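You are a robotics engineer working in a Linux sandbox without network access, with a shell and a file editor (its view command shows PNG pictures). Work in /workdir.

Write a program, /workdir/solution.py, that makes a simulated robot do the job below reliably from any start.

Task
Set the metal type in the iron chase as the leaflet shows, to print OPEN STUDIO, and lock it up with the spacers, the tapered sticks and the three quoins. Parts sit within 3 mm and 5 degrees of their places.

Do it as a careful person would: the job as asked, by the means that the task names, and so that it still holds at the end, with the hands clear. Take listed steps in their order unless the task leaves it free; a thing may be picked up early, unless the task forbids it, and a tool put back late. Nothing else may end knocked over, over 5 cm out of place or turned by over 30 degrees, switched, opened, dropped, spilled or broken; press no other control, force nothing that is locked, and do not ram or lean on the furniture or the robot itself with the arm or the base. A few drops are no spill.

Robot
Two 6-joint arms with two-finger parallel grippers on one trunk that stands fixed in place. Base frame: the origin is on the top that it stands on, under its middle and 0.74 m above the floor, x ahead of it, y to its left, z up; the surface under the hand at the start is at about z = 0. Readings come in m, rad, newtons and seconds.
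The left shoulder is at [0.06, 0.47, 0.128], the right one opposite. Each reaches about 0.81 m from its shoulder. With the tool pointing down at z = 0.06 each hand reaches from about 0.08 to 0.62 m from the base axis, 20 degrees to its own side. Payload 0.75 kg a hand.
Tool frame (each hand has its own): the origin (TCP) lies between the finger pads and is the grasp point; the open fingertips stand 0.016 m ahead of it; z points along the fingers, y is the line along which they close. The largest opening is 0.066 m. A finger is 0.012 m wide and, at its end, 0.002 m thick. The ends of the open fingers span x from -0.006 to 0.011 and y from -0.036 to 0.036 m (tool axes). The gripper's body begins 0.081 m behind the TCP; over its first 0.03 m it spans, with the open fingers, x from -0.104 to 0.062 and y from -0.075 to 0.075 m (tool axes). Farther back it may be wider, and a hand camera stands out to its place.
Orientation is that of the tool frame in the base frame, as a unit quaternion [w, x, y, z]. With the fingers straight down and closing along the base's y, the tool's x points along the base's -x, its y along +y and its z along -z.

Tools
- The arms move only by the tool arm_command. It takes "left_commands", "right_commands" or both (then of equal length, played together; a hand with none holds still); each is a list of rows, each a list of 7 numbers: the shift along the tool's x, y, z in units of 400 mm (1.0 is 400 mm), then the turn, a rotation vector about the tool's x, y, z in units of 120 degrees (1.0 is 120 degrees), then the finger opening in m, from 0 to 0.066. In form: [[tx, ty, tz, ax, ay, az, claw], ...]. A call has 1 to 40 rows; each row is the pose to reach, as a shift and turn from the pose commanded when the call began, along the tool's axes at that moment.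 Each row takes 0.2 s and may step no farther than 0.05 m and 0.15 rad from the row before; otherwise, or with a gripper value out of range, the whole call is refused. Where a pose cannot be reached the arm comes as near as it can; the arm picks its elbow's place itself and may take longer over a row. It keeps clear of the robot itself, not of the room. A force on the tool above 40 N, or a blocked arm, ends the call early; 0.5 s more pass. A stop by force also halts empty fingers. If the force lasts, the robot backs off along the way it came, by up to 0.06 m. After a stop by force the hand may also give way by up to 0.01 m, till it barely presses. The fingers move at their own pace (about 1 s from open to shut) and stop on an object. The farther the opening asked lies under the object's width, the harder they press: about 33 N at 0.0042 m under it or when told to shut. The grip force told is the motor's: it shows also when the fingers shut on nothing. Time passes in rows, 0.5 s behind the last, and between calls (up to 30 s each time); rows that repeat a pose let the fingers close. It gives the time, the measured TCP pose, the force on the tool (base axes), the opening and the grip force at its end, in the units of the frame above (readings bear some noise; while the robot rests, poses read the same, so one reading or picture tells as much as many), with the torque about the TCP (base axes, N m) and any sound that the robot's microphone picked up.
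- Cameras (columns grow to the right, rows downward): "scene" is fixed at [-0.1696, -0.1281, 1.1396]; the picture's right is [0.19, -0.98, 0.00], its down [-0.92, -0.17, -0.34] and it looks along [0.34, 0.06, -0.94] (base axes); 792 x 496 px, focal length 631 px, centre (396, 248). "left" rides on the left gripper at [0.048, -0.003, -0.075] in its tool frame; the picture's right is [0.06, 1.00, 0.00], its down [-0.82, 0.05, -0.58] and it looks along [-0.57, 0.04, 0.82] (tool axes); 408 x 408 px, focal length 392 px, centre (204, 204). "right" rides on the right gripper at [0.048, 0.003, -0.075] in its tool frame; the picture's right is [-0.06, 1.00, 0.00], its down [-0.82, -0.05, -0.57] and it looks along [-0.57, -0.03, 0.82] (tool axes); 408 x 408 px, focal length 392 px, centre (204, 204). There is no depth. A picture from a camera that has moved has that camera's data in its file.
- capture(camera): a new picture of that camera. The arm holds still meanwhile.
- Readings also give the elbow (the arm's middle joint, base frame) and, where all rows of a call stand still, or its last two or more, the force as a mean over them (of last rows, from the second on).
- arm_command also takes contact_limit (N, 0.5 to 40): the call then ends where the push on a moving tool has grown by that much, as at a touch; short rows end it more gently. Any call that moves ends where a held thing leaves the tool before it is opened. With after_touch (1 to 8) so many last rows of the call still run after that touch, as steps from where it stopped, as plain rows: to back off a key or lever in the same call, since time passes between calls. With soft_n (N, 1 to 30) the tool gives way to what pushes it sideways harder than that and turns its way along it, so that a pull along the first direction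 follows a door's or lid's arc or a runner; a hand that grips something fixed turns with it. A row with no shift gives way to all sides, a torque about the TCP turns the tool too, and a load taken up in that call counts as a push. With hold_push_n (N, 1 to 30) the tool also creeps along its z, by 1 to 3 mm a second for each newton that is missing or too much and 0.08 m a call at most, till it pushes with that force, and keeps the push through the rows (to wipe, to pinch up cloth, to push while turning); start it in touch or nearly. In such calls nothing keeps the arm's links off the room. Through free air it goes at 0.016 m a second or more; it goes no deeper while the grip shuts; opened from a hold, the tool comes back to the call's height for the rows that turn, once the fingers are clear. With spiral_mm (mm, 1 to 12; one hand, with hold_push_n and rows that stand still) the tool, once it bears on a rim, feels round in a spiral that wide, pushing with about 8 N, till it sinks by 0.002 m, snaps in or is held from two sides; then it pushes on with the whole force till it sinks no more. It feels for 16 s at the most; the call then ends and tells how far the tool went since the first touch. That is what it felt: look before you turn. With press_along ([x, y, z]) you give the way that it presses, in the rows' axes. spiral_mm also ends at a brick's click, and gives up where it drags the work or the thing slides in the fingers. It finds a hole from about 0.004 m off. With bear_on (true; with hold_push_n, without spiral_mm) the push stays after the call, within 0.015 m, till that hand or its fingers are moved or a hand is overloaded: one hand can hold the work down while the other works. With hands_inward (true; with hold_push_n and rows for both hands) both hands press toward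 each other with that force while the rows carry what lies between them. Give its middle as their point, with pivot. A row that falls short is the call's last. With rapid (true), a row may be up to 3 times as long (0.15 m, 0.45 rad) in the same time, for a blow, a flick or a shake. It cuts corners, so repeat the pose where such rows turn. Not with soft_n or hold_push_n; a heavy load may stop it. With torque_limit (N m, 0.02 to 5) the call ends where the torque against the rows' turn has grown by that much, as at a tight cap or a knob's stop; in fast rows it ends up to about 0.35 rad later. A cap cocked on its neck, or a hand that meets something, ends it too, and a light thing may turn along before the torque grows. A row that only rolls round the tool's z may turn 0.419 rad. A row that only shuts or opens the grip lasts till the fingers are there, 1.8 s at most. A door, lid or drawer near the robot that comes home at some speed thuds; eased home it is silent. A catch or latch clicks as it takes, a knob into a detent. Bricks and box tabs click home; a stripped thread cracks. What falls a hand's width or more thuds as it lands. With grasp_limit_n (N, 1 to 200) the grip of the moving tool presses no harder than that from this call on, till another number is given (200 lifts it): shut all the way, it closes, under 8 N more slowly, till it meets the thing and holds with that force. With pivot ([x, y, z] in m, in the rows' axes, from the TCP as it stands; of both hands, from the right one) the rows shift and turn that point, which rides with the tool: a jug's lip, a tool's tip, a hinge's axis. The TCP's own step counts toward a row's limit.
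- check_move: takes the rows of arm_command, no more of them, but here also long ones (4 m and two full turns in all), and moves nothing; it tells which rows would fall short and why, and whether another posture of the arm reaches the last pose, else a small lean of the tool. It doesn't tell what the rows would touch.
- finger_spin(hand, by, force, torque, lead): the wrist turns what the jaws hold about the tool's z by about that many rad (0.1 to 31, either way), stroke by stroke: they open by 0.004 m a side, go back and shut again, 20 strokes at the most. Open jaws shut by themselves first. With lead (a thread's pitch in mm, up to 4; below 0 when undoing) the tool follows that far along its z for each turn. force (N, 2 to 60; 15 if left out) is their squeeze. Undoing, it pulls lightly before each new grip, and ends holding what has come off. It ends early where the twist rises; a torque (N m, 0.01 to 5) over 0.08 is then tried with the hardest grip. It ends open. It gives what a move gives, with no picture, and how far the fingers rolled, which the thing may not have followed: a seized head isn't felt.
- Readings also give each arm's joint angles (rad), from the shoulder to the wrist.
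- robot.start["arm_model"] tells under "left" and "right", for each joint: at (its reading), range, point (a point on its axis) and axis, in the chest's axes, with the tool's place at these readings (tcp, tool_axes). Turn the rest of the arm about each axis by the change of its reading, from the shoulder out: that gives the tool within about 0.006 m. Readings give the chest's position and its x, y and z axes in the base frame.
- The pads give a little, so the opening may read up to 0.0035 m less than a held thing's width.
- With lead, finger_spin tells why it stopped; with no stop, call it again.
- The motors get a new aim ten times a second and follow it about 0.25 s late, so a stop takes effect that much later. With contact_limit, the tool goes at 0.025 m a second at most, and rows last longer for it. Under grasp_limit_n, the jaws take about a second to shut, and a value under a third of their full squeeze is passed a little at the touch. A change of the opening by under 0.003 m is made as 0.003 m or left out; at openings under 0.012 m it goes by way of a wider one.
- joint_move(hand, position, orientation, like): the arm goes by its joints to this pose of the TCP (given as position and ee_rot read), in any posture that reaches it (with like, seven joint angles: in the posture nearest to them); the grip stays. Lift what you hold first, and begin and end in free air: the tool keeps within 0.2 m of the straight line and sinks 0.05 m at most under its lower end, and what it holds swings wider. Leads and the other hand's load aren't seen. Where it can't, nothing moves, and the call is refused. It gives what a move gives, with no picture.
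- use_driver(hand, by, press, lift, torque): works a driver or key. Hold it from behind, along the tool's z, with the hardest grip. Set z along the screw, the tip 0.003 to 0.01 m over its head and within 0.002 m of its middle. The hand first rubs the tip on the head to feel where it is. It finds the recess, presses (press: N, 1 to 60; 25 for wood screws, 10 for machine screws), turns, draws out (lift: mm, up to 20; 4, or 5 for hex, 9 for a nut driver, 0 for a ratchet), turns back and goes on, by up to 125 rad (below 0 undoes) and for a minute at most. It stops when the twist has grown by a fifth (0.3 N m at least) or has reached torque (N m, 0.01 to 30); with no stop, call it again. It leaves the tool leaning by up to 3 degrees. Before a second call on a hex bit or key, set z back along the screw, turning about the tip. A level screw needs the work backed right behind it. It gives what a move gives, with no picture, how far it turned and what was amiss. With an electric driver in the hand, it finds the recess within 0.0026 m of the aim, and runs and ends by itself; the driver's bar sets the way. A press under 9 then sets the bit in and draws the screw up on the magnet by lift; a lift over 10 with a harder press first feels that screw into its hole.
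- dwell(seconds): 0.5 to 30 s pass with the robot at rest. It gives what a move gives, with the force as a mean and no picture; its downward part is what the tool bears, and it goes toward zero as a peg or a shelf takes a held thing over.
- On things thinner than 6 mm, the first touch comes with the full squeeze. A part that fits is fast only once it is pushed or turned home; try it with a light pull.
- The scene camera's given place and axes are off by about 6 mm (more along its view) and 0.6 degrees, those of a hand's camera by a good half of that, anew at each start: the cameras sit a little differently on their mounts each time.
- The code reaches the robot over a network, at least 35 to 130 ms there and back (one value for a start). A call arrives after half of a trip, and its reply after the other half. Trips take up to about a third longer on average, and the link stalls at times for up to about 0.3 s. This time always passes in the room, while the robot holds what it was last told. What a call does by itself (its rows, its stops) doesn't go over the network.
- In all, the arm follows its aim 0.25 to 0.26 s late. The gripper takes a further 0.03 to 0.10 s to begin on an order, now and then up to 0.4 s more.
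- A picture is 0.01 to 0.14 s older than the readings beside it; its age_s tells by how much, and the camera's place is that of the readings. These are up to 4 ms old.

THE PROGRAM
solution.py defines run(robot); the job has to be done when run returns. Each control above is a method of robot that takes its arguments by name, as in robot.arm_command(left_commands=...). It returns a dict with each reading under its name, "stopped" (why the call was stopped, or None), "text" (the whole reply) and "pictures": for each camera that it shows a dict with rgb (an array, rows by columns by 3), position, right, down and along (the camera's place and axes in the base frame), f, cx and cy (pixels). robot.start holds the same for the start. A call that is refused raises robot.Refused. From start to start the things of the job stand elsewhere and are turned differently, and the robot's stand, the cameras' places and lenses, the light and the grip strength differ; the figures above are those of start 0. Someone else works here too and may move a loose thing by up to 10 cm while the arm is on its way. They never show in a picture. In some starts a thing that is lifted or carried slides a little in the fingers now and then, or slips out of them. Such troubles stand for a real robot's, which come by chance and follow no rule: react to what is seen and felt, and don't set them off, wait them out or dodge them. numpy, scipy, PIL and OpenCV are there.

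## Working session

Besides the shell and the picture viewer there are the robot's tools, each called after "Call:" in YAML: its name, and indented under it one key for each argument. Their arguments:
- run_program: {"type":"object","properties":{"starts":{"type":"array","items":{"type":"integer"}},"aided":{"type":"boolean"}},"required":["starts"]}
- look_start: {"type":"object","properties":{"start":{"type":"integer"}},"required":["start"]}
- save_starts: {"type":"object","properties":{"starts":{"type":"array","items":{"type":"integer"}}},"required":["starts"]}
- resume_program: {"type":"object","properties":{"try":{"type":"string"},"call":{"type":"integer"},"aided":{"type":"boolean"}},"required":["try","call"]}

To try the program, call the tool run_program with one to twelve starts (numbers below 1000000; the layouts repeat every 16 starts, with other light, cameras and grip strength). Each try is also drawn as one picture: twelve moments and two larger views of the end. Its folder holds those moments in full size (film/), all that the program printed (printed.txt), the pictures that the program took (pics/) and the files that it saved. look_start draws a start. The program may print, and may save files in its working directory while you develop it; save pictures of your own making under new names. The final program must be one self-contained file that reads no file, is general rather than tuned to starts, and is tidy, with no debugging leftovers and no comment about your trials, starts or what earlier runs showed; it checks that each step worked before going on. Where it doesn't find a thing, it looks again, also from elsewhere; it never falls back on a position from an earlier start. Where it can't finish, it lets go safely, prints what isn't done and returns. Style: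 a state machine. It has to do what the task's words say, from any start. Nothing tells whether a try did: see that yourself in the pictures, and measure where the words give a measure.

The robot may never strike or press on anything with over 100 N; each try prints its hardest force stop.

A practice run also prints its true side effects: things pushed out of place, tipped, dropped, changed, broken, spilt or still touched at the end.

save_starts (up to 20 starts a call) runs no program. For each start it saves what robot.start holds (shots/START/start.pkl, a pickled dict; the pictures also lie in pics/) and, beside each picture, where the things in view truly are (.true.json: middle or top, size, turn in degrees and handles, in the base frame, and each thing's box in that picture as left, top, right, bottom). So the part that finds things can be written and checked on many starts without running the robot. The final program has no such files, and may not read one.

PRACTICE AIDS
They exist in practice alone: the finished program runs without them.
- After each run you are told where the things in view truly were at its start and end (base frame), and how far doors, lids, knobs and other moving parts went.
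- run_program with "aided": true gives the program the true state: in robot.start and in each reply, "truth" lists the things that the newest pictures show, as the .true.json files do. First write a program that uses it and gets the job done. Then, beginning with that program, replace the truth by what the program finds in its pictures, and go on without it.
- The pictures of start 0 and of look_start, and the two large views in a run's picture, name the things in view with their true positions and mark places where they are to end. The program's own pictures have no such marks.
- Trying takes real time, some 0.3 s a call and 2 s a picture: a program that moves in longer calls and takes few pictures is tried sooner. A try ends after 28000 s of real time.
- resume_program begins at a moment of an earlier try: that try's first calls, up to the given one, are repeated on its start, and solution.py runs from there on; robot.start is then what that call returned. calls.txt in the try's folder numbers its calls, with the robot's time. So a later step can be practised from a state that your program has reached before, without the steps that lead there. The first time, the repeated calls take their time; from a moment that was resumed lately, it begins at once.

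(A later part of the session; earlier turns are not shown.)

```bash
cd /workdir && cat src/10_base.py src/20_kin.py src/30_grip.py src/40_view.py
```

```text
"""Sets the type for OPEN STUDIO in the iron chase and locks it up with sticks and quoins.

The job is a state machine (class Job). The arms first survey the table and calibrate themselves
on its grain. Each part is then found, picked, put down beside its place, pushed home and
measured, in the order of the leaflet. Lengths are in metres and angles in radians.
"""

import itertools
from dataclasses import dataclass, field

import cv2
import numpy as np
from scipy.optimize import least_squares
from scipy.spatial.transform import Rotation

MM = 0.001
DEG = np.pi / 180


class Trouble(Exception):
    """A step could not be done as it was planned."""


# ---------------------------------------------------------------------------------------------
# Poses: 4 x 4 matrices, single or stacked
# ---------------------------------------------------------------------------------------------

def turn(axis, angle):
    """The pose that turns about the x (0), y (1) or z (2) axis."""
    angle = np.asarray(angle, float)
    pose = np.zeros(angle.shape + (4, 4))
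    a, b = (axis + 1) % 3, (axis + 2) % 3
    pose[..., axis, axis] = pose[..., 3, 3] = 1
    pose[..., a, a] = pose[..., b, b] = np.cos(angle)
    pose[..., b, a] = np.sin(angle)
    pose[..., a, b] = -np.sin(angle)
    return pose


def shift(x=0.0, y=0.0, z=0.0):
    x, y, z = np.broadcast_arrays(x, y, z)
    pose = turn(2, np.zeros(x.shape))
    pose[..., :3, 3] = np.stack([x, y, z], -1)
    return pose


def level(x, y, yaw, z=0.0):
    return shift(x, y, z) @ turn(2, yaw)


def screw(twist):
    """The pose given by a shift (first three numbers) and a rotation vector (last three)."""
    twist = np.asarray(twist, float)
    pose = shift(twist[..., 0], twist[..., 1], twist[..., 2])
    pose[..., :3, :3] = Rotation.from_rotvec(twist[..., 3:]).as_matrix()
    return pose


def unscrew(pose):
    return np.concatenate([pose[..., :3, 3], Rotation.from_matrix(pose[..., :3, :3]).as_rotvec()], -1)


def inverse(pose):
    back = np.zeros_like(pose)
    back[..., :3, :3] = np.swapaxes(pose[..., :3, :3], -1, -2)
    back[..., :3, 3] = -np.einsum('...ij,...j->...i', back[..., :3, :3], pose[..., :3, 3])
    back[..., 3, 3] = 1
    return back


def carry(pose, points):
    """Points (n x 3) moved by a pose, or by each of a stack of poses."""
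    return points @ np.swapaxes(pose[..., :3, :3], -1, -2) + pose[..., None, :3, 3]


def yaw_of(pose):
    return np.arctan2(pose[..., 1, 0], pose[..., 0, 0])


def wrap(angle):
    return (angle + np.pi) % (2 * np.pi) - np.pi


def norm(vectors):
    return np.linalg.norm(vectors, axis=-1)


def grid(*axes):
    """Every combination of the given values, one to a row."""
    return np.stack(np.meshgrid(*axes, indexing='ij'), -1).reshape(-1, len(axes))


def span(reach, step):
    """Values from -reach to reach."""
    count = int(round(reach / step))
    return np.arange(-count, count + 1) * step


DOWN = turn(1, np.pi)


def tool_pose(x, y, z, yaw, pitch=0.0, roll=0.0):
    """A tool that points down, turned by yaw and leaning by pitch and roll."""
    return level(x, y, yaw, z) @ turn(1, pitch) @ turn(0, roll) @ DOWN


# ---------------------------------------------------------------------------------------------
# Kinematics. Joints: waist, shoulder, elbow, forearm roll, wrist pitch, wrist roll
# ---------------------------------------------------------------------------------------------

UPPER_ARM, UPPER_ARM_BEND, FOREARM, WRIST_TO_TCP = 0.30585, 0.19595, 0.3, 0.1998
JOINT_LOW = np.array([-2.4, -1.2, 0.42, -1.3, 0.3, -2.86])
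JOINT_HIGH = np.array([2.4, 1.15, 2.9, 1.3, 2.08, 2.86])


class Kinematics:
    """One arm's geometry, and what has been learnt of how its readings are off."""

    # Joint offsets (6), shift and turn of the foot (6), shift and turn of the camera (6).
    SPREAD = np.r_[np.array([2, 1.5, 1.5, 5, 3, 5]) * DEG, [2 * MM] * 3, 0.4 * DEG, 0.4 * DEG, 1e-6,
                   [4 * MM] * 3, [0.4 * DEG] * 3]

    def __init__(self, shoulder, mount):
        self.shoulder = np.asarray(shoulder, float)
        self.given_mount = mount
        self.adopt(np.zeros(len(self.SPREAD)))

    def adopt(self, errors):
        self.errors = errors
        self.offsets = errors[:6]
        self.foot = shift(*self.shoulder) @ screw(errors[6:12]) @ shift(*-self.shoulder)
        self.mount = shift(*errors[12:15]) @ self.given_mount @ screw(np.r_[0, 0, 0, errors[15:18]])

    def read_pose(self, joints):
        """The tool's pose as the robot reckons it from these joints."""
        q = np.moveaxis(joints, -1, 0)
        return (shift(*self.shoulder) @ turn(2, q[0]) @ turn(1, q[1] + UPPER_ARM_BEND) @ shift(z=UPPER_ARM)
                @ turn(1, q[2] - UPPER_ARM_BEND) @ shift(z=FOREARM)
                @ turn(2, q[3]) @ turn(1, q[4]) @ turn(2, q[5]) @ shift(z=WRIST_TO_TCP))

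    def read_joints(self, pose):
        """The inverse of read_pose; NaN where the pose is out of reach."""
        wrist = pose[..., :3, 3] - WRIST_TO_TCP * pose[..., :3, 2] - self.shoulder
        out, reach = norm(wrist[..., :2]), norm(wrist)
        with np.errstate(invalid='ignore'):
            bend = np.arccos((reach ** 2 - UPPER_ARM ** 2 - FOREARM ** 2) / (2 * UPPER_ARM * FOREARM))
        waist = np.arctan2(wrist[..., 1], wrist[..., 0])
        lean = np.arctan2(out, wrist[..., 2]) - np.arctan2(FOREARM * np.sin(bend), UPPER_ARM + FOREARM * np.cos(bend))
        rest = turn(1, -lean - bend) @ turn(2, -waist) @ pose
        return np.stack([waist, lean - UPPER_ARM_BEND, bend + UPPER_ARM_BEND,
                         np.arctan2(rest[..., 1, 2], rest[..., 0, 2]),
                         np.arccos(np.clip(rest[..., 2, 2], -1, 1)),
                         np.arctan2(rest[..., 2, 1], -rest[..., 2, 0])], -1)

    def pose(self, joints):
        """Where the tool truly is at these joint readings."""
        return self.foot @ self.read_pose(joints + self.offsets)

    def joints(self, pose):
        """The joint readings at which the tool is truly at this pose."""
        return self.read_joints(inverse(self.foot) @ pose) - self.offsets

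    def reaches(self, pose):
        joints = self.joints(pose)
        both = np.stack([joints, joints + self.offsets])
        return np.all((both > JOINT_LOW) & (both < JOINT_HIGH), axis=(0, -1))

    def polar(self, pose):
        """Bearing, radius, height, yaw against the bearing, pitch and roll of a tool pose."""
        away = pose[:2, 3] - self.shoulder[:2]
        bearing = np.arctan2(away[1], away[0])
        yaw, pitch, roll = Rotation.from_matrix((pose @ DOWN)[:3, :3]).as_euler('ZYX')
        return np.array([bearing, norm(away), pose[2, 3], wrap(yaw - bearing), pitch, roll])

    def from_polar(self, polar):
        bearing, radius, z, yaw, pitch, roll = np.moveaxis(polar, -1, 0)
        return tool_pose(self.shoulder[0] + radius * np.cos(bearing), self.shoulder[1] + radius * np.sin(bearing),
                         z, bearing + yaw, pitch, roll)


# ---------------------------------------------------------------------------------------------
# The gripper's shape, in the tool frame
# ---------------------------------------------------------------------------------------------

WIDE_OPEN = 0.066
TIP = 0.016
# Cuts through a finger: height over its tip, its x from and to, its y (beyond the tip's inner face) from and to.
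FINGER_CUTS = np.array([[0, -6, 6, 0, 2], [48, -21, 21, 3.6, 21], [58, -24, 31, 4.3, 24], [74, -26, 31, 5.5, 25]]) * MM
# Balls that hold the rest of the hand: x, y, z, radius.
HAND_BALLS = np.array([
    [0, 0, -0.095, 0.04], [0.012, 0.058, -0.095, 0.027], [-0.012, 0.058, -0.095, 0.027],
    [0.012, -0.058, -0.095, 0.027], [-0.012, -0.058, -0.095, 0.027], [0.052, 0, -0.08, 0.016],
    [-0.088, 0, -0.125, 0.036], [-0.05, 0, -0.14, 0.025], [0, 0, -0.15, 0.04], [0, 0, -0.2, 0.045],
    [0, 0.04, -0.05, 0.028], [0, -0.04, -0.05, 0.028], [0, 0.034, -0.005, 0.014], [0, -0.034, -0.005, 0.014]])


def finger_corners(side, opening):
    """The four corners of each cut through a finger (cuts x 4 x 3)."""
    return np.array([[(x, side * (opening / 2 + y), TIP - height) for x, y in ((x0, y0), (x1, y0), (x1, y1), (x0, y1))]
                     for height, x0, x1, y0, y1 in FINGER_CUTS])


# ---------------------------------------------------------------------------------------------
# Pictures
# ---------------------------------------------------------------------------------------------

def camera_pose(shot):
    pose = shift(*shot['position'])
    pose[:3, :3] = Rotation.from_matrix(np.array([shot['right'], shot['down'], shot['along']]).T).as_matrix()
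    return pose


def sample(image, pixels):
    """Bilinear samples of an image at pixels (... x 2)."""
    flat = np.clip(np.nan_to_num(pixels.reshape(-1, 2), nan=-9), -9, 9000).astype(np.float32)
    padded = np.pad(flat, ((0, -len(flat) % 1024), (0, 0))).reshape(-1, 1024, 2)
    values = cv2.remap(image, padded, None, cv2.INTER_LINEAR, borderMode=cv2.BORDER_CONSTANT)
    return values.reshape(-1, *image.shape[2:])[:len(flat)].reshape(pixels.shape[:-1] + image.shape[2:])


class Lens:
    def __init__(self, shot):
        self.rows, self.columns = shot['rgb'].shape[:2]
        self.focal = shot['f']
        self.centre = np.array([shot['cx'], shot['cy']]) - 0.5

    def pixels(self, points):
        """Where points of the camera's frame show."""
        return points[..., :2] / np.maximum(points[..., 2:], 1e-3) * self.focal + self.centre

    def rays(self, pixels):
        flat = (pixels - self.centre) / self.focal
        return np.concatenate([flat, np.ones_like(flat[..., :1])], -1)

    def room(self, mount, opening):
        """For each pixel, how many pixels away the nearest finger or border is."""
        free = np.zeros((self.rows, self.columns), np.uint8)
        free[1:-1, 1:-1] = 1
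        for side in (-1, 1):
            cuts = self.pixels(carry(inverse(mount), finger_corners(side, opening)))
            for lower, upper in zip(cuts, cuts[1:]):
                hull = cv2.convexHull(np.clip(np.r_[lower, upper], -2e4, 2e4).round().astype(np.int32))
                cv2.fillConvexPoly(free, hull, 0)
        return cv2.distanceTransform(free, cv2.DIST_L2, 3)


class View:
    """One picture of a hand's camera."""

    def __init__(self, arm, shot):
        self.arm, self.lens, self.opening = arm, arm.lens, arm.width
        self.rgb = np.asarray(shot['rgb'])[..., :3]
        read = camera_pose(shot) @ inverse(arm.kinematics.given_mount)
        read[:3, 3] = arm.read[:3, 3]
        self.joints = arm.kinematics.read_joints(read)
        self.log = np.log(cv2.GaussianBlur(self.rgb.astype(np.float32), (0, 0), 0.7) + 8)
        self.settle()

    def settle(self, nudge=np.eye(4)):
        """Works out the camera's place from the arm's calibration."""
        self.tool = self.arm.kinematics.pose(self.joints) @ nudge
        self.pose = self.tool @ self.arm.kinematics.mount
        self.eye = self.pose[:3, 3]
        self.room = self.lens.room(self.arm.kinematics.mount, self.opening)

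    def pixels(self, points):
        return self.lens.pixels((points - self.eye) @ self.pose[:3, :3])

    def on_plane(self, pixels, height):
        rays = self.lens.rays(pixels) @ self.pose[:3, :3].T
        return self.eye + rays * (height - self.eye[2]) / np.minimum(rays[..., 2:], -1e-3)


def chroma(log):
    """Blueness and greenness against red, of logarithmic colours."""
    return np.stack([log[..., 2] - log[..., 0], log[..., 1] - log[..., 0]], -1)
```

```bash
cd /workdir && cat src/45_calib.py src/55_room.py src/60_arm.py src/70_survey.py
```

```text
# ---------------------------------------------------------------------------------------------
# Self-calibration on the table's grain
# ---------------------------------------------------------------------------------------------

def wood_chroma(views):
    """The table's colour as this camera gives it: the commonest warm colour in its pictures."""
    colours = np.concatenate([chroma(view.log)[view.room > 15][::11] for view in views])
    colours = colours[(colours[:, 0] < -0.25) & (colours[:, 1] > -0.45)]
    middle = np.median(colours, 0)
    return np.median(colours[norm(colours - middle) < 0.15], 0)


def grain_features(view):
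    """Marks in the table's grain: their pixels, their rough places and their descriptors."""
    cell, cells = 0.7 * MM, 560
    middle = view.on_plane(view.lens.centre - (0, 60), 0)
    steps = (np.arange(cells) - cells / 2) * cell
    points = np.stack([*np.meshgrid(middle[0] + steps, middle[1] + steps), np.zeros((cells, cells))], -1)
    pixels = view.pixels(points)
    log = sample(view.log, pixels)
    wood = (norm(chroma(log) - view.arm.wood) < 0.2) & (sample(view.room, pixels) > 8)
    wood = cv2.morphologyEx(wood.astype(np.uint8), cv2.MORPH_CLOSE, np.ones((11, 11)))
    grey = log.mean(-1)
    grey = cv2.GaussianBlur(grey, (0, 0), 0.8) - cv2.GaussianBlur(grey, (0, 0), 7)
    marks, descriptors = cv2.SIFT_create(900, contrastThreshold=0.02).detectAndCompute(
        np.clip(128 + 900 * grey, 0, 255).astype(np.uint8), cv2.erode(wood, np.ones((13, 13))))
    if len(marks) < 12:
        return None
    places = middle[:2] + (np.array([mark.pt for mark in marks]) - 0.25 - cells / 2) * cell
    return view.pixels(np.c_[places, np.zeros(len(places))]), places, descriptors


def match_grain(views):
    """Rows of: two views' numbers and the rays along which they see the same mark."""
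    found = [(number, grain_features(view)) for number, view in enumerate(views)]
    rows = []
    for (i, first), (j, second) in itertools.combinations([item for item in found if item[1]], 2):
        if norm(first[1].mean(0) - second[1].mean(0)) > 0.35:
            continue
        gaps = np.hypot(*(first[1].T[:, :, None] - second[1].T[:, None, :]))
        pairs = cv2.BFMatcher().knnMatch(first[2], second[2], k=2, mask=(gaps < 0.1).astype(np.uint8))
        pairs = np.array([(pair[0].queryIdx, pair[0].trainIdx) for pair in pairs
                          if len(pair) == 2 and pair[0].distance < 0.75 * pair[1].distance])
        if len(pairs) < 12:
            continue
        warp, agree = cv2.findHomography(first[1][pairs[:, 0]] / MM, second[1][pairs[:, 1]] / MM, cv2.RANSAC, 0.9)
        if warp is None or agree.sum() < 12:
            continue
        pairs = pairs[agree[:, 0] > 0]
        for a, b in pairs[::len(pairs) // 50 + 1]:
            rows.append(np.r_[i, j, views[i].lens.rays(first[0][a]), views[j].lens.rays(second[0][b])])
    return np.array(rows).reshape(-1, 8)


def calibrate(arms, views):
    """Fits both arms' errors so that all pictures agree on the table. Gives each view's match count."""
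    matches = match_grain(views)
    first, second = matches[:, 0].astype(int), matches[:, 1].astype(int)
    size = len(Kinematics.SPREAD)
    spread = np.r_[np.tile(Kinematics.SPREAD, len(arms)), np.tile([0.2 * MM] * 3 + [0.04 * DEG] * 3, len(views))]
    prior = np.zeros(len(spread))
    for number, arm in enumerate(arms):
        if arm.mount_shift is not None:
            prior[number * size + 12:number * size + 15] = arm.mount_shift
            spread[number * size + 12:number * size + 15] = arm.mount_doubt
    values = np.r_[np.concatenate([arm.kinematics.errors for arm in arms]), np.zeros(6 * len(views))]
    joints = np.array([view.joints for view in views])
    owner = np.array([arms.index(view.arm) for view in views])

    def cameras(values):
        poses = np.zeros((len(views), 4, 4))
        nudges = screw(values[size * len(arms):].reshape(-1, 6))
        for number, arm in enumerate(arms):
            arm.kinematics.adopt(values[number * size:(number + 1) * size])
            own = owner == number
            poses[own] = arm.kinematics.pose(joints[own]) @ nudges[own] @ arm.kinematics.mount
        return poses

    def misses(a, b):
        rays = np.einsum('nij,nj->ni', a[:, :3, :3], matches[:, 2:5])
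        marks = a[:, :3, 3] - rays * (a[:, 2, 3] / rays[:, 2])[:, None]
        seen = np.einsum('nji,nj->ni', b[:, :3, :3], marks - b[:, :3, 3])
        return (seen[:, :2] / seen[:, 2:] - matches[:, 5:7]) * views[0].lens.focal

    tiny, rows = 1e-6, np.arange(len(matches))
    for round_number in range(18):
        poses = cameras(values)
        miss = misses(poses[first], poses[second])
        by_camera = np.zeros((len(matches), 2, len(views), 6))
        for axis, step in enumerate(screw(np.eye(6) * tiny)):
            by_camera[rows, :, first, axis] = (misses(poses[first] @ step, poses[second]) - miss) / tiny
            by_camera[rows, :, second, axis] = (misses(poses[first], poses[second] @ step) - miss) / tiny
        chain = np.array([unscrew(inverse(poses) @ cameras(values + step)).ravel() / tiny
                          for step in np.eye(len(values)) * tiny]).T
        weight = np.repeat(2 / (1 + (norm(miss) / max(1.0, 80 * 0.65 ** round_number)) ** 2), 2)
        by_camera = by_camera.reshape(2 * len(matches), 6 * len(views))
        normal = chain.T @ (by_camera.T @ (by_camera * weight[:, None])) @ chain + np.diag(spread ** -2)
        slope = chain.T @ (by_camera.T @ (weight * miss.ravel())) + (values - prior) / spread ** 2
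        values = values - np.linalg.solve(normal, slope)
    cameras(values)
    for view, nudge in zip(views, screw(values[size * len(arms):].reshape(-1, 6))):
        view.settle(nudge)
    good = norm(miss) < 1.5
    return np.bincount(np.r_[first[good], second[good]], minlength=len(views))


# ---------------------------------------------------------------------------------------------
# Clearance from the big things, and ways between poses
# ---------------------------------------------------------------------------------------------

class Room:
    """The things that stand taller than the parts: the post, the arms' feet and the leaflet."""

    LEAFLET_LEAN = 17 * DEG
    NEXT_BENCH = -0.665

    def __init__(self, arms):
        # Upright cylinders: x, y, radius, top.
        self.cylinders = [(0, 0, 0.05, 0.06), (0, 0, 0.036, 1.0)]
        for arm in arms:
            x, y, _ = arm.kinematics.shoulder
            self.cylinders += [(x, y, 0.072, 0.085), (x, y, 0.058, 0.175), (x - 0.12, y, 0.06, 0.06)]
        # The middle of the leaflet's foot, with x pointing behind it, and half its width.
        self.leaflet, self.leaflet_half = level(0.475, 0, 0), 0.36

    def distance(self, points):
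        x, y, z = np.moveaxis(points, -1, 0)
        gaps = [y - self.NEXT_BENCH + np.maximum(0, z - 0.3)]
        for cx, cy, radius, top in self.cylinders:
            out, up = np.hypot(x - cx, y - cy) - radius, z - top
            gaps.append(np.minimum(np.maximum(out, up), 0) + np.hypot(np.maximum(out, 0), np.maximum(up, 0)))
        behind, along, _ = np.moveaxis((points - self.leaflet[:3, 3]) @ self.leaflet[:3, :3], -1, 0)
        front = z * np.sin(self.LEAFLET_LEAN) - behind * np.cos(self.LEAFLET_LEAN)
        gaps.append(np.maximum.reduce([front, np.abs(along) - self.leaflet_half, z - 0.33]))
        return np.min(gaps, 0)

    def clearance(self, poses, balls=HAND_BALLS):
        """The least gap between the hand (or these balls of the tool frame) and the big things."""
        return (self.distance(carry(poses, balls[:, :3])) - balls[:, 3]).min(-1)

    def way(self, arm, goal, balls=HAND_BALLS, margin=0.012):
        """Tool poses, one to a row, from where the arm is to the goal."""
        kinematics, start = arm.kinematics, arm.goal
        first, last = kinematics.polar(start), kinematics.polar(goal)
        ends = self.clearance(np.array([start, goal]), balls)

        def attempt(stops):
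            poses = []
            for a, b in zip(stops, stops[1:]):
                change = np.abs(b - a)
                length = np.hypot(change[0] * max(a[1], b[1]), norm(change[1:3]))
                twist = np.hypot(abs(b[0] + b[3] - a[0] - a[3]), norm(change[4:]))
                rows = int(max(length / 0.042, twist / 0.13)) + 1
                poses.append(kinematics.from_polar(a + np.outer(np.arange(1, rows + 1) / rows, b - a)))
            poses = np.concatenate(poses)
            rows = np.arange(len(poses))
            needed = np.minimum(margin, np.minimum(ends[0] + 0.002 * rows, ends[1] + 0.002 * rows[::-1]) - 0.001)
            free = kinematics.reaches(poses[:-1]).all() and (self.clearance(poses, balls) >= needed).all()
            return poses if free else None

        poses = attempt([first, last])
        if poses is not None:
            return poses
        lowest = max(first[2], last[2])
        bearings = np.r_[np.linspace(first[0], last[0], 3), -arm.side * np.array([15, 40, 60]) * DEG]
        places = grid(bearings, [0.24, 0.3, 0.36, 0.42, 0.48], [lowest, lowest + 0.05])
        detours = norm((places - first[:3]) * (0.4, 1, 1)) + norm((places - last[:3]) * (0.4, 1, 1))
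        for place in places[np.argsort(detours)]:
            for turns in ([(first[3:] + last[3:]) / 2], [first[3:], last[3:]]):
                poses = attempt([first, *[np.r_[place, turned] for turned in turns], last])
                if poses is not None:
                    return poses
        raise Trouble(f'no free way for the {arm.hand} hand')


def travel(arm, room, goal, balls=HAND_BALLS):
    if not arm.aim_known:
        arm.fix_aim()
    poses = list(room.way(arm, goal, balls))
    before = poses[-2] if len(poses) > 1 else arm.goal
    easing = before @ screw(unscrew(inverse(before) @ goal) * 0.8)
    return arm.follow(poses[:-1] + [easing, goal, goal])


# ---------------------------------------------------------------------------------------------
# Moving an arm
# ---------------------------------------------------------------------------------------------

class Arm:
    """Moves one arm to true poses, allowing for its calibration, its sag and its joints' friction."""

    FRICTION = np.array([4.0, 8.0, 6.0, 4.0, 4.0, 4.5]) * 1e-3

    def __init__(self, robot, hand):
        self.robot, self.hand = robot, hand
        self.side = 1 if hand == 'left' else -1
        start, shot = robot.start, robot.start['pictures'][hand]
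        self.lens = Lens(shot)
        self.read = self.read_pose(start)
        shoulder = np.add(start['arm_model'][hand]['point'][1], (0, 0, start['chest position'][2]))
        mount = inverse(self.read) @ camera_pose(shot)
        self.kinematics = Kinematics(shoulder, mount)
        self.wood = self.mount_shift = self.mount_doubt = None
        self.opening = WIDE_OPEN
        self.heading = np.zeros(6)
        self.take(start)
        self.aim, self.wanted = self.read, self.joints
        self.aim_known = False

    def read_pose(self, reply):
        w, x, y, z = reply[f'{self.hand}_ee_rot']
        pose = shift(*reply[f'{self.hand}_position'])
        pose[:3, :3] = Rotation.from_quat([x, y, z, w]).as_matrix()
        return pose

    def take(self, reply):
        self.read = self.read_pose(reply)
        self.joints = self.kinematics.read_joints(self.read)
        self.width = reply[f'{self.hand}_width']
        self.force = np.array(reply[f'{self.hand}_ft_force'])

    @property
    def pose(self):
        return self.kinematics.pose(self.joints)

    @property
    def goal(self):
        return self.kinematics.pose(self.wanted)

    @staticmethod
    def sag(joints):
        """How far the weight of the arm pulls each joint past its aim."""
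        q = np.moveaxis(joints, -1, 0)
        upper, fore = np.sin(q[1] + UPPER_ARM_BEND), np.sin(q[1] + q[2])
        zero = np.zeros_like(upper)
        return np.stack([zero, 0.012 * upper + 0.006 * fore, 0.008 * fore, zero, zero, zero], -1)

    def fix_aim(self):
        """Makes the commanded pose known exactly, by commanding it outright. Only in free air."""
        x, y, z, w = Rotation.from_matrix(self.aim[:3, :3]).as_quat()
        try:
            self.take(self.robot.joint_move(hand=self.hand, position=self.aim[:3, 3].tolist(),
                                            orientation=[float(part) for part in (w, x, y, z)]))
            self.aim_known = True
        except self.robot.Refused:
            pass

    def follow(self, poses, openings=None, **options):
        """Runs the tool through true poses, one to a row. Gives why it stopped, or None."""
        joints = self.kinematics.joints(np.array(poses))
        if np.isnan(joints).any():
            raise Trouble('a pose is out of reach')
        aims, last = [], self.wanted
        for row in joints:
            self.heading = np.clip(self.heading + (row - last) / 0.002, -1, 1)
            aims.append(row - self.sag(row) + self.heading * self.FRICTION)
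            last = row
        self.wanted = joints[-1]
        openings = [self.opening] * len(aims) if openings is None else openings
        return self.send(self.kinematics.read_pose(np.array(aims)), openings, **options)

    def send(self, aims, openings, **options):
        """Sends commanded poses in as many calls as it takes. Gives why it stopped, or None."""
        rows, last = [], self.aim
        for aim, opening in zip(aims, openings):
            step = unscrew(inverse(last) @ aim)
            parts = int(max(norm(step[:3]) / 0.049, norm(step[3:]) / 0.148)) + 1
            rows += [(last @ screw(step * part / parts), opening) for part in range(1, parts + 1)]
            last = aim
        while rows:
            steps = unscrew(inverse(self.aim) @ np.array([aim for aim, _ in rows[:40]]))
            far = np.flatnonzero((norm(steps[:, :3]) > 0.39) | (norm(steps[:, 3:]) > 2.05))
            count = far[0] if len(far) else len(steps)
            commands = [[*(step[:3] / 0.4).tolist(), *(step[3:] / (120 * DEG)).tolist(), float(opening)]
                        for step, (_, opening) in zip(steps[:count], rows)]
            reply = self.robot.arm_command(**{f'{self.hand}_commands': commands}, **options)
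            self.take(reply)
            self.aim, self.opening = rows[count - 1]
            if reply['stopped']:
                self.aim, self.wanted, self.aim_known = self.read, self.joints, False
                self.heading = np.zeros(6)
                return reply['stopped']
            rows = rows[count:]
        return None

    def look(self):
        return View(self, self.robot.capture(camera=self.hand)['pictures'][self.hand])


# ---------------------------------------------------------------------------------------------
# Choosing where to look from
# ---------------------------------------------------------------------------------------------

TABLE_CELLS = np.c_[grid(np.arange(-0.04, 0.67, 0.02), np.arange(-0.6, 0.57, 0.02), [0.01])]


def coverage(arm, tools, points):
    """Which of the points the hand's camera shows well from each of these tool poses."""
    cameras = tools @ arm.kinematics.mount
    pixels = arm.lens.pixels(carry(inverse(cameras), points))
    sight = cameras[..., None, :3, 3] - points
    steep = sight[..., 2] > np.cos(40 * DEG) * norm(sight)
    return steep & (sample(arm.lens.room(arm.kinematics.mount, WIDE_OPEN), pixels) > 22)


def best_outlook(arm, room, points, worth, heights, yaws, pitches):
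    """The tool pose that shows most of what is worth seeing, what it shows, and its gain."""
    polar = grid(-arm.side * np.arange(-12, 110, 5) * DEG, np.arange(0.16, 0.62, 0.03), heights, yaws, pitches, [0])
    tools = arm.kinematics.from_polar(polar)
    free = arm.kinematics.reaches(tools) & (room.clearance(tools) > 0.03) & (arm.side * tools[:, 1, 3] > -0.06)
    if not free.any():
        return None, None, 0
    polar, tools = polar[free], tools[free]
    shown = coverage(arm, tools, points)
    effort = np.abs(polar - arm.kinematics.polar(arm.goal)) @ (2, 5, 5, 1.5, 1.5, 1.5)
    gains = shown @ worth
    best = np.argmax(gains / (12 + effort))
    return tools[best], shown[best], gains[best]
```

```bash
cd /workdir && cat dev/e4.py dev/hook.py dev/fake.py util.py mont.py
```

```text
OUTLOOKS=[(0.21,0,-10),(0.21,50,10),(0.2,100,-15),(0.15,145,15),(0.21,90,15),(0.21,30,-20),(0.21,-20,10),(0.2,-70,-15),(0.21,-110,10),(0.15,-145,-10),(0.21,-60,-5),(0.21,0,-15),(0.11,20,20),(0.1,-10,-10)]
def experiment(robot):
    arms=[Arm(robot,h) for h in ('left','right')]; room=Room(arms); views=[]
    def park(arm): travel(arm,room,arm.kinematics.from_polar(np.array([-arm.side*8*DEG,0.3,0.2,0,0,0])))
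    park(arms[1])
    for arm in arms:
        d=norm(TABLE_CELLS[:,:2]-arm.kinematics.shoulder[:2])
        worth=((d<0.62)&(d>0.1)&(arm.side*TABLE_CELLS[:,1]>-0.1))*np.where((TABLE_CELLS[:,0]>0.54),0.4,1.0)
        for z,yaw,pitch in OUTLOOKS:
            T,shown,gain=best_outlook(arm,room,TABLE_CELLS,worth,[z],[yaw*DEG],[pitch*DEG])
            if T is None: print('none',z,yaw,pitch); continue
            r=travel(arm,room,T)
            if r: print(r)
            views.append(arm.look()); worth[shown]*=0.25
        arm.wood=wood_chroma([v for v in views if v.arm is arm])
        if arm.side>0: park(arm)
    t=_time.time(); n=calibrate(arms,views); print('cal',_time.time()-t,n)
    for arm in arms:
        e=arm.kinematics.errors; print(arm.wood,'dq',e[:6]/DEG,'foot',e[6:9]/MM,e[9:11]/DEG,'mount',e[12:15]/MM,e[15:]/DEG)
    rng=np.random.default_rng(0)
    for arm in arms[::-1]:
        travel(arm,room,tool_pose(0.25,arm.side*0.2,0.09,-arm.side*90*DEG,-25*DEG))
        for w in (0.05,0.03,0.015,0.008,0,0.066):
            arm.follow([arm.goal],[w]); arm.look()
        for k in range(8):
            while True:
                T=tool_pose(rng.uniform(.15,.36),arm.side*rng.uniform(-.08,.3),0.1,-arm.side*60*DEG+rng.uniform(-1,1),rng.uniform(-.4,.1))
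                if arm.kinematics.reaches(T) and arm.kinematics.reaches(shift(z=-.05)@T) and room.clearance(shift(z=-.05)@T)>0.02: break
            travel(arm,room,T); arm.look()
            arm.follow([shift(z=-z)@T for z in (.02,.035,.043,.045,.045)]); arm.look()
            d=rng.normal(size=2); d*=0.01/norm(d)
            if arm.kinematics.reaches(shift(*d,-0.045)@T): arm.follow([shift(*(d*f),-0.045)@T for f in (.5,1,1)])
            arm.follow([T])
        if arm.side<0:
            travel(arm,room,tool_pose(0.3,-0.12,0.2,170*DEG,-35*DEG)); arm.look()
        park(arm)
    robot.capture(camera='scene')


# ======== development hook ========
import pickle as _pickle, time as _time
np.set_printoptions(precision=3, suppress=True, linewidth=200)
REC = []
MOVES = []
class _Rec:
    def __init__(s, robot):
        s._r = robot; s.Refused = robot.Refused; s.start = robot.start; REC.append(('start', {}, robot.start))
    def __getattr__(s, name):
        def call(**kw):
            try: r = getattr(s._r, name)(**kw)
            except s.Refused as e:
                REC.append((name, kw, ('refused', str(e)))); raise
            REC.append((name, kw, r)); return r
        return call
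_send = Arm.send
def _logged_send(self, aims, openings, **o):
    q0 = self.joints; r = _send(self, aims, openings, **o)
    MOVES.append(dict(hand=self.hand, n=len(REC), q0=q0, q=self.joints, aim=self.kinematics.read_joints(self.aim), wanted=self.wanted, heading=self.heading.copy(), F=self.force, stopped=r, known=self.aim_known,
                      Tq=REC[-1][2].get(self.hand + '_wrist_torque') if REC else None))
    return r
Arm.send = _logged_send
_run = globals().get('run')
def run(robot):
    t = _time.time()
    try: (globals().get('experiment') or _run)(_Rec(robot))
    finally:
        _pickle.dump(dict(rec=REC, moves=MOVES), open('rec.pkl', 'wb')); print('real %.0f s' % (_time.time() - t))
"""Ideal kinematic stand-in for dry runs of motion code."""
import sys,numpy as np,pickle
from scipy.spatial.transform import Rotation as Rot
class Fake:
    class Refused(Exception): pass
    def __init__(s,n):
        s.start=pickle.load(open(f'/workdir/shots/{n}/start.pkl','rb')); s.T={}; s.M={}; s.t=0; s.w={'left':.066,'right':.066}
        for h in s.w:
            T=np.eye(4); T[:3,3]=s.start[h+'_position']; q=s.start[h+'_ee_rot']; T[:3,:3]=Rot.from_quat(q[1:]+q[:1]).as_matrix(); s.T[h]=T
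            p=s.start['pictures'][h]; C=np.eye(4); C[:3,3]=p['position']; C[:3,:3]=np.array([p['right'],p['down'],p['along']]).T; s.M[h]=np.linalg.inv(T)@C
    def rep(s):
        r={'stopped':None,'clock':s.t}
        for h,T in s.T.items():
            q=Rot.from_matrix(T[:3,:3]).as_quat(); r.update({h+'_position':T[:3,3].tolist(),h+'_ee_rot':[q[3],*q[:3]],h+'_width':s.w[h],h+'_ft_force':[0,0,0]})
        return r
    def joint_move(s,hand,position,orientation): return s.rep()
    def arm_command(s,**k):
        for h in s.T:
            if h+'_commands' in k:
                r=k[h+'_commands'][-1]; D=np.eye(4); D[:3,3]=np.array(r[:3])*.4; D[:3,:3]=Rot.from_rotvec(np.radians(np.array(r[3:6])*120)).as_matrix(); s.T[h]=s.T[h]@D; s.w[h]=r[6]; s.t+=.5+.2*len(k[h+'_commands'])
        return s.rep()
    def capture(s,camera):
        p=dict(s.start['pictures'][camera])
        if camera!='scene':
            C=s.T[camera]@s.M[camera]; p.update(position=C[:3,3],right=C[:3,0],down=C[:3,1],along=C[:3,2])
        return {'pictures':{camera:p}}
import numpy as np, json, pickle
def cam(p):
    return np.array(p['position'],float), np.array([p['right'],p['down'],p['along']],float).T, p['f'], p['cx'], p['cy']
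def backproj(p,uv,z=0):
    C,R,f,cx,cy=cam(p)
    d=R@np.array([(uv[0]-cx)/f,(uv[1]-cy)/f,1])
    return C+d*(z-C[2])/d[2]
def proj(p,X):
    C,R,f,cx,cy=cam(p)
    q=(np.asarray(X)-C)@R
    return np.stack([cx+f*q[...,0]/q[...,2],cy+f*q[...,1]/q[...,2]],-1)
def start(s): return pickle.load(open(f'/workdir/shots/{s}/start.pkl','rb'))
import sys,glob
from PIL import Image
def mont(fs,out='view/a.png',cols=4,sc=1.0):
    ims=[Image.open(f) if isinstance(f,str) else Image.fromarray(f) for f in fs]
    w=int(max(i.width for i in ims)*sc); h=int(max(i.height for i in ims)*sc)
    cols=min(cols,len(ims)); rows=(len(ims)+cols-1)//cols
    W=Image.new('RGB',(w*cols,h*rows))
    for k,i in enumerate(ims): W.paste(i.resize((int(i.width*sc),int(i.height*sc)),Image.LANCZOS),((k%cols)*w,(k//cols)*h))
    W.save('/workdir/'+out)
if __name__=='__main__':
    mont(sys.argv[3:],cols=int(sys.argv[1]),sc=float(sys.argv[2]))
```

Call:
run_program:
  starts: [0,4,8]

```text
start 0: the program ran to its end; ended at 242 s after 194 calls; force stops 0; side effects: none; picture: runs/008_start0/film.png
truly, at the start (base frame, m): iron chase middle [0.266, -0.03, 0.012], turned -96.0 degrees; short spacer bar middle [0.331, -0.285, 0.008], turned -46.0 degrees; long spacer bar middle [0.112, 0.076, 0.008], turned 69.0 degrees; star block middle [0.383, 0.244, 0.012], turned -139.0 degrees; letter n block middle [0.3, 0.299, 0.012], turned -86.0 degrees; letter e block middle [0.277, 0.377, 0.012], turned -88.0 degrees; letter p block middle [0.278, 0.139, 0.012], turned 16.0 degrees; letter o block middle [0.451, 0.355, 0.012], turned 67.0 degrees; star block middle [0.18, 0.356, 0.012], turned -48.0 degrees; letter o block middle [0.037, 0.273, 0.012], turned -76.0 degrees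; letter i block middle [0.103, -0.114, 0.012], turned -99.0 degrees; letter d block middle [0.419, 0.457, 0.012], turned 18.0 degrees; letter u block middle [0.374, 0.183, 0.012], turned 60.0 degrees; letter t block middle [0.182, 0.279, 0.012], turned 81.0 degrees; letter s block middle [0.094, 0.292, 0.012], turned -171.0 degrees; thin spacer strip middle [0.471, -0.43, 0.008], turned 81.0 degrees
truly, at the end (base frame, m): iron chase middle [0.266, -0.03, 0.012], turned -96.0 degrees; short spacer bar middle [0.331, -0.285, 0.008], turned -46.0 degrees; long spacer bar middle [0.112, 0.076, 0.008], turned 69.0 degrees; star block middle [0.383, 0.244, 0.012], turned -139.0 degrees; letter n block middle [0.3, 0.299, 0.012], turned -86.0 degrees; letter e block middle [0.277, 0.377, 0.012], turned -88.0 degrees; letter p block middle [0.278, 0.139, 0.012], turned 16.0 degrees; letter o block middle [0.451, 0.355, 0.012], turned 67.0 degrees; star block middle [0.18, 0.356, 0.012], turned -48.0 degrees; letter o block middle [0.037, 0.273, 0.012], turned -76.0 degrees; letter i block middle [0.103, -0.114, 0.012], turned -99.0 degrees; letter d block middle [0.419, 0.457, 0.012], turned 18.0 degrees; letter u block middle [0.374, 0.183, 0.012], turned 60.0 degrees; letter t block middle [0.182, 0.279, 0.012], turned 81.0 degrees; letter s block middle [0.094, 0.292, 0.012], turned -171.0 degrees; thin spacer strip middle [0.471, -0.43, 0.008], turned 81.0 degrees
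cal 8.869917154312134 [108 185 110  89  66  92  82  70  87  98 126   0  41  96  20  24  78   9  24  29  77  32  32   0  20  48  15   0]
[-0.602 -0.188] dq [ 0.219 -0.233 -0.128  0.012 -0.156  2.493] foot [-0.016  1.314 -0.237] [-0.093  0.33 ] mount [-1.078 -1.161 -0.733] [0.3   0.342 0.273]
[-0.559 -0.142] dq [-0.48  -0.518  0.475  2.415 -2.054  1.112] foot [ 0.016 -1.314  0.468] [0.135 0.246] mount [-1.19  -0.345 -2.618] [ 0.048 -0.16  -0.101]
real 96 s

start 4: the program ran to its end; ended at 261 s after 195 calls; force stops 0; side effects: none; picture: runs/008_start4/film.png
truly, at the start (base frame, m): iron chase middle [0.312, -0.015, 0.012], turned 9.0 degrees; short spacer bar middle [0.403, -0.242, 0.008], turned 105.0 degrees; long spacer bar middle [0.251, -0.177, 0.008], turned -10.0 degrees; star block middle [0.271, 0.169, 0.012], turned -132.0 degrees; letter n block middle [0.128, -0.08, 0.012], turned 20.0 degrees; letter e block middle [0.467, 0.168, 0.012], turned 23.0 degrees; letter p block middle [0.254, 0.311, 0.012], turned -112.0 degrees; letter o block middle [0.48, 0.256, 0.012], turned -146.0 degrees; star block middle [0.349, 0.22, 0.012], turned 47.0 degrees; letter o block middle [0.262, 0.468, 0.012], turned -102.0 degrees; letter i block middle [0.025, 0.227, 0.012], turned -4.0 degrees; letter d block middle [0.074, 0.074, 0.012], turned -73.0 degrees; letter u block middle [0.2, 0.138, 0.012], turned 123.0 degrees; letter t block middle [0.169, 0.221, 0.012], turned 144.0 degrees; letter s block middle [0.407, 0.149, 0.012], turned -162.0 degrees; thin spacer strip middle [0.373, -0.306, 0.008], turned 179.0 degrees
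truly, at the end (base frame, m): iron chase middle [0.312, -0.015, 0.012], turned 9.0 degrees; short spacer bar middle [0.403, -0.242, 0.008], turned 105.0 degrees; long spacer bar middle [0.251, -0.177, 0.008], turned -10.0 degrees; star block middle [0.271, 0.169, 0.012], turned -132.0 degrees; letter n block middle [0.128, -0.08, 0.012], turned 20.0 degrees; letter e block middle [0.467, 0.168, 0.012], turned 23.0 degrees; letter p block middle [0.254, 0.311, 0.012], turned -112.0 degrees; letter o block middle [0.48, 0.256, 0.012], turned -146.0 degrees; star block middle [0.349, 0.22, 0.012], turned 47.0 degrees; letter o block middle [0.262, 0.468, 0.012], turned -102.0 degrees; letter i block middle [0.025, 0.227, 0.012], turned -4.0 degrees; letter d block middle [0.074, 0.074, 0.012], turned -73.0 degrees; letter u block middle [0.2, 0.138, 0.012], turned 123.0 degrees; letter t block middle [0.169, 0.221, 0.012], turned 144.0 degrees; letter s block middle [0.407, 0.149, 0.012], turned -162.0 degrees; thin spacer strip middle [0.373, -0.306, 0.008], turned 179.0 degrees
cal 6.683734655380249 [101 162  86  83  67  94 160 132  68  84  36 129  47  72  86  18  67   0 156  18   0  29  94  15  69   0  18  55]
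[-0.497 -0.109] dq [-1.81   0.372  0.351  6.269 -0.687  1.754] foot [-0.133 -2.113  1.905] [ 0.478 -0.499] mount [  6.058   2.737 -10.049] [0.051 0.087 0.043]
[-0.573 -0.152] dq [-0.37   0.025 -0.148  1.169  0.026 -0.696] foot [0.133 2.113 0.307] [0.15  0.104] mount [-2.901  0.727  0.548] [-0.057 -0.131 -0.107]
real 97 s

start 8: the program ran to its end; ended at 243 s after 192 calls; force stops 0; side effects: none; picture: runs/008_start8/film.png
truly, at the start (base frame, m): iron chase middle [0.293, -0.05, 0.012], turned -89.0 degrees; short spacer bar middle [0.11, -0.085, 0.008], turned 37.0 degrees; long spacer bar middle [0.423, -0.37, 0.008], turned 133.0 degrees; star block middle [0.488, 0.346, 0.012], turned 56.0 degrees; letter n block middle [0.252, 0.282, 0.012], turned -160.0 degrees; letter e block middle [0.173, 0.363, 0.012], turned -39.0 degrees; letter p block middle [0.304, 0.211, 0.012], turned -139.0 degrees; letter o block middle [0.131, 0.117, 0.012], turned -85.0 degrees; star block middle [0.375, 0.113, 0.012], turned -24.0 degrees; letter o block middle [0.24, 0.134, 0.012], turned 18.0 degrees; letter i block middle [0.413, 0.193, 0.012], turned 162.0 degrees; letter d block middle [0.429, -0.044, 0.012], turned 180.0 degrees; letter u block middle [0.536, 0.173, 0.012], turned -123.0 degrees; letter t block middle [0.049, 0.204, 0.012], turned 1.0 degrees; letter s block middle [0.472, 0.162, 0.012], turned 154.0 degrees; thin spacer strip middle [0.214, -0.24, 0.008], turned 163.0 degrees
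truly, at the end (base frame, m): iron chase middle [0.293, -0.05, 0.012], turned -89.0 degrees; short spacer bar middle [0.11, -0.085, 0.008], turned 37.0 degrees; long spacer bar middle [0.423, -0.37, 0.008], turned 133.0 degrees; star block middle [0.488, 0.346, 0.012], turned 56.0 degrees; letter n block middle [0.252, 0.282, 0.012], turned -160.0 degrees; letter e block middle [0.173, 0.363, 0.012], turned -39.0 degrees; letter p block middle [0.304, 0.211, 0.012], turned -139.0 degrees; letter o block middle [0.131, 0.117, 0.012], turned -85.0 degrees; star block middle [0.375, 0.113, 0.012], turned -24.0 degrees; letter o block middle [0.24, 0.134, 0.012], turned 18.0 degrees; letter i block middle [0.413, 0.193, 0.012], turned 162.0 degrees; letter d block middle [0.429, -0.044, 0.012], turned 180.0 degrees; letter u block middle [0.536, 0.173, 0.012], turned -123.0 degrees; letter t block middle [0.049, 0.204, 0.012], turned 1.0 degrees; letter s block middle [0.472, 0.162, 0.012], turned 154.0 degrees; thin spacer strip middle [0.214, -0.24, 0.008], turned 163.0 degrees
cal 9.007538557052612 [ 55 146 113 115  88  37  67  54 128  83 101  51  56  92  51   0  83   0   0 131 123  97  84  38   0  94  14  75]
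[-0.518 -0.116] dq [-1.045 -0.017 -0.313  3.684  0.288 -5.039] foot [-0.061 -1.4   -0.119] [0.26  0.162] mount [-5.936 -0.165  1.063] [-0.203  0.156  0.075]
[-0.64  -0.188] dq [ 0.04   0.24  -0.006  0.259 -0.725 -1.512] foot [0.061 1.4   0.283] [ 0.032 -0.227] mount [-5.705 -0.674  3.647] [ 0.111 -0.188 -0.14 ]
real 95 s
```

```bash
cd /workdir && ls runs/008_start4 runs/008_start4/pics | head -60; python3 mont.py 7 0.6 $(ls runs/008_start4/pics/*.png | head -31 | tail -28)
```

```text
runs/008_start4:
calls.txt
film
film.png
pics
printed.txt
rec.pkl
solution.py

runs/008_start4/pics:
000_left.json
000_left.png
000_right.json
000_right.png
000_scene.json
000_scene.png
006_left.json
006_left.png
008_left.json
008_left.png
011_left.json
011_left.png
015_left.json
015_left.png
017_left.json
017_left.png
020_left.json
020_left.png
022_left.json
022_left.png
025_left.json
025_left.png
029_left.json
029_left.png
031_left.json
031_left.png
035_left.json
035_left.png
037_left.json
037_left.png
040_left.json
040_left.png
044_left.json
044_left.png
048_right.json
048_right.png
050_right.json
050_right.png
053_right.json
053_right.png
055_right.json
055_right.png
058_right.json
058_right.png
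060_right.json
060_right.png
063_right.json
063_right.png
065_right.json
065_right.png
```

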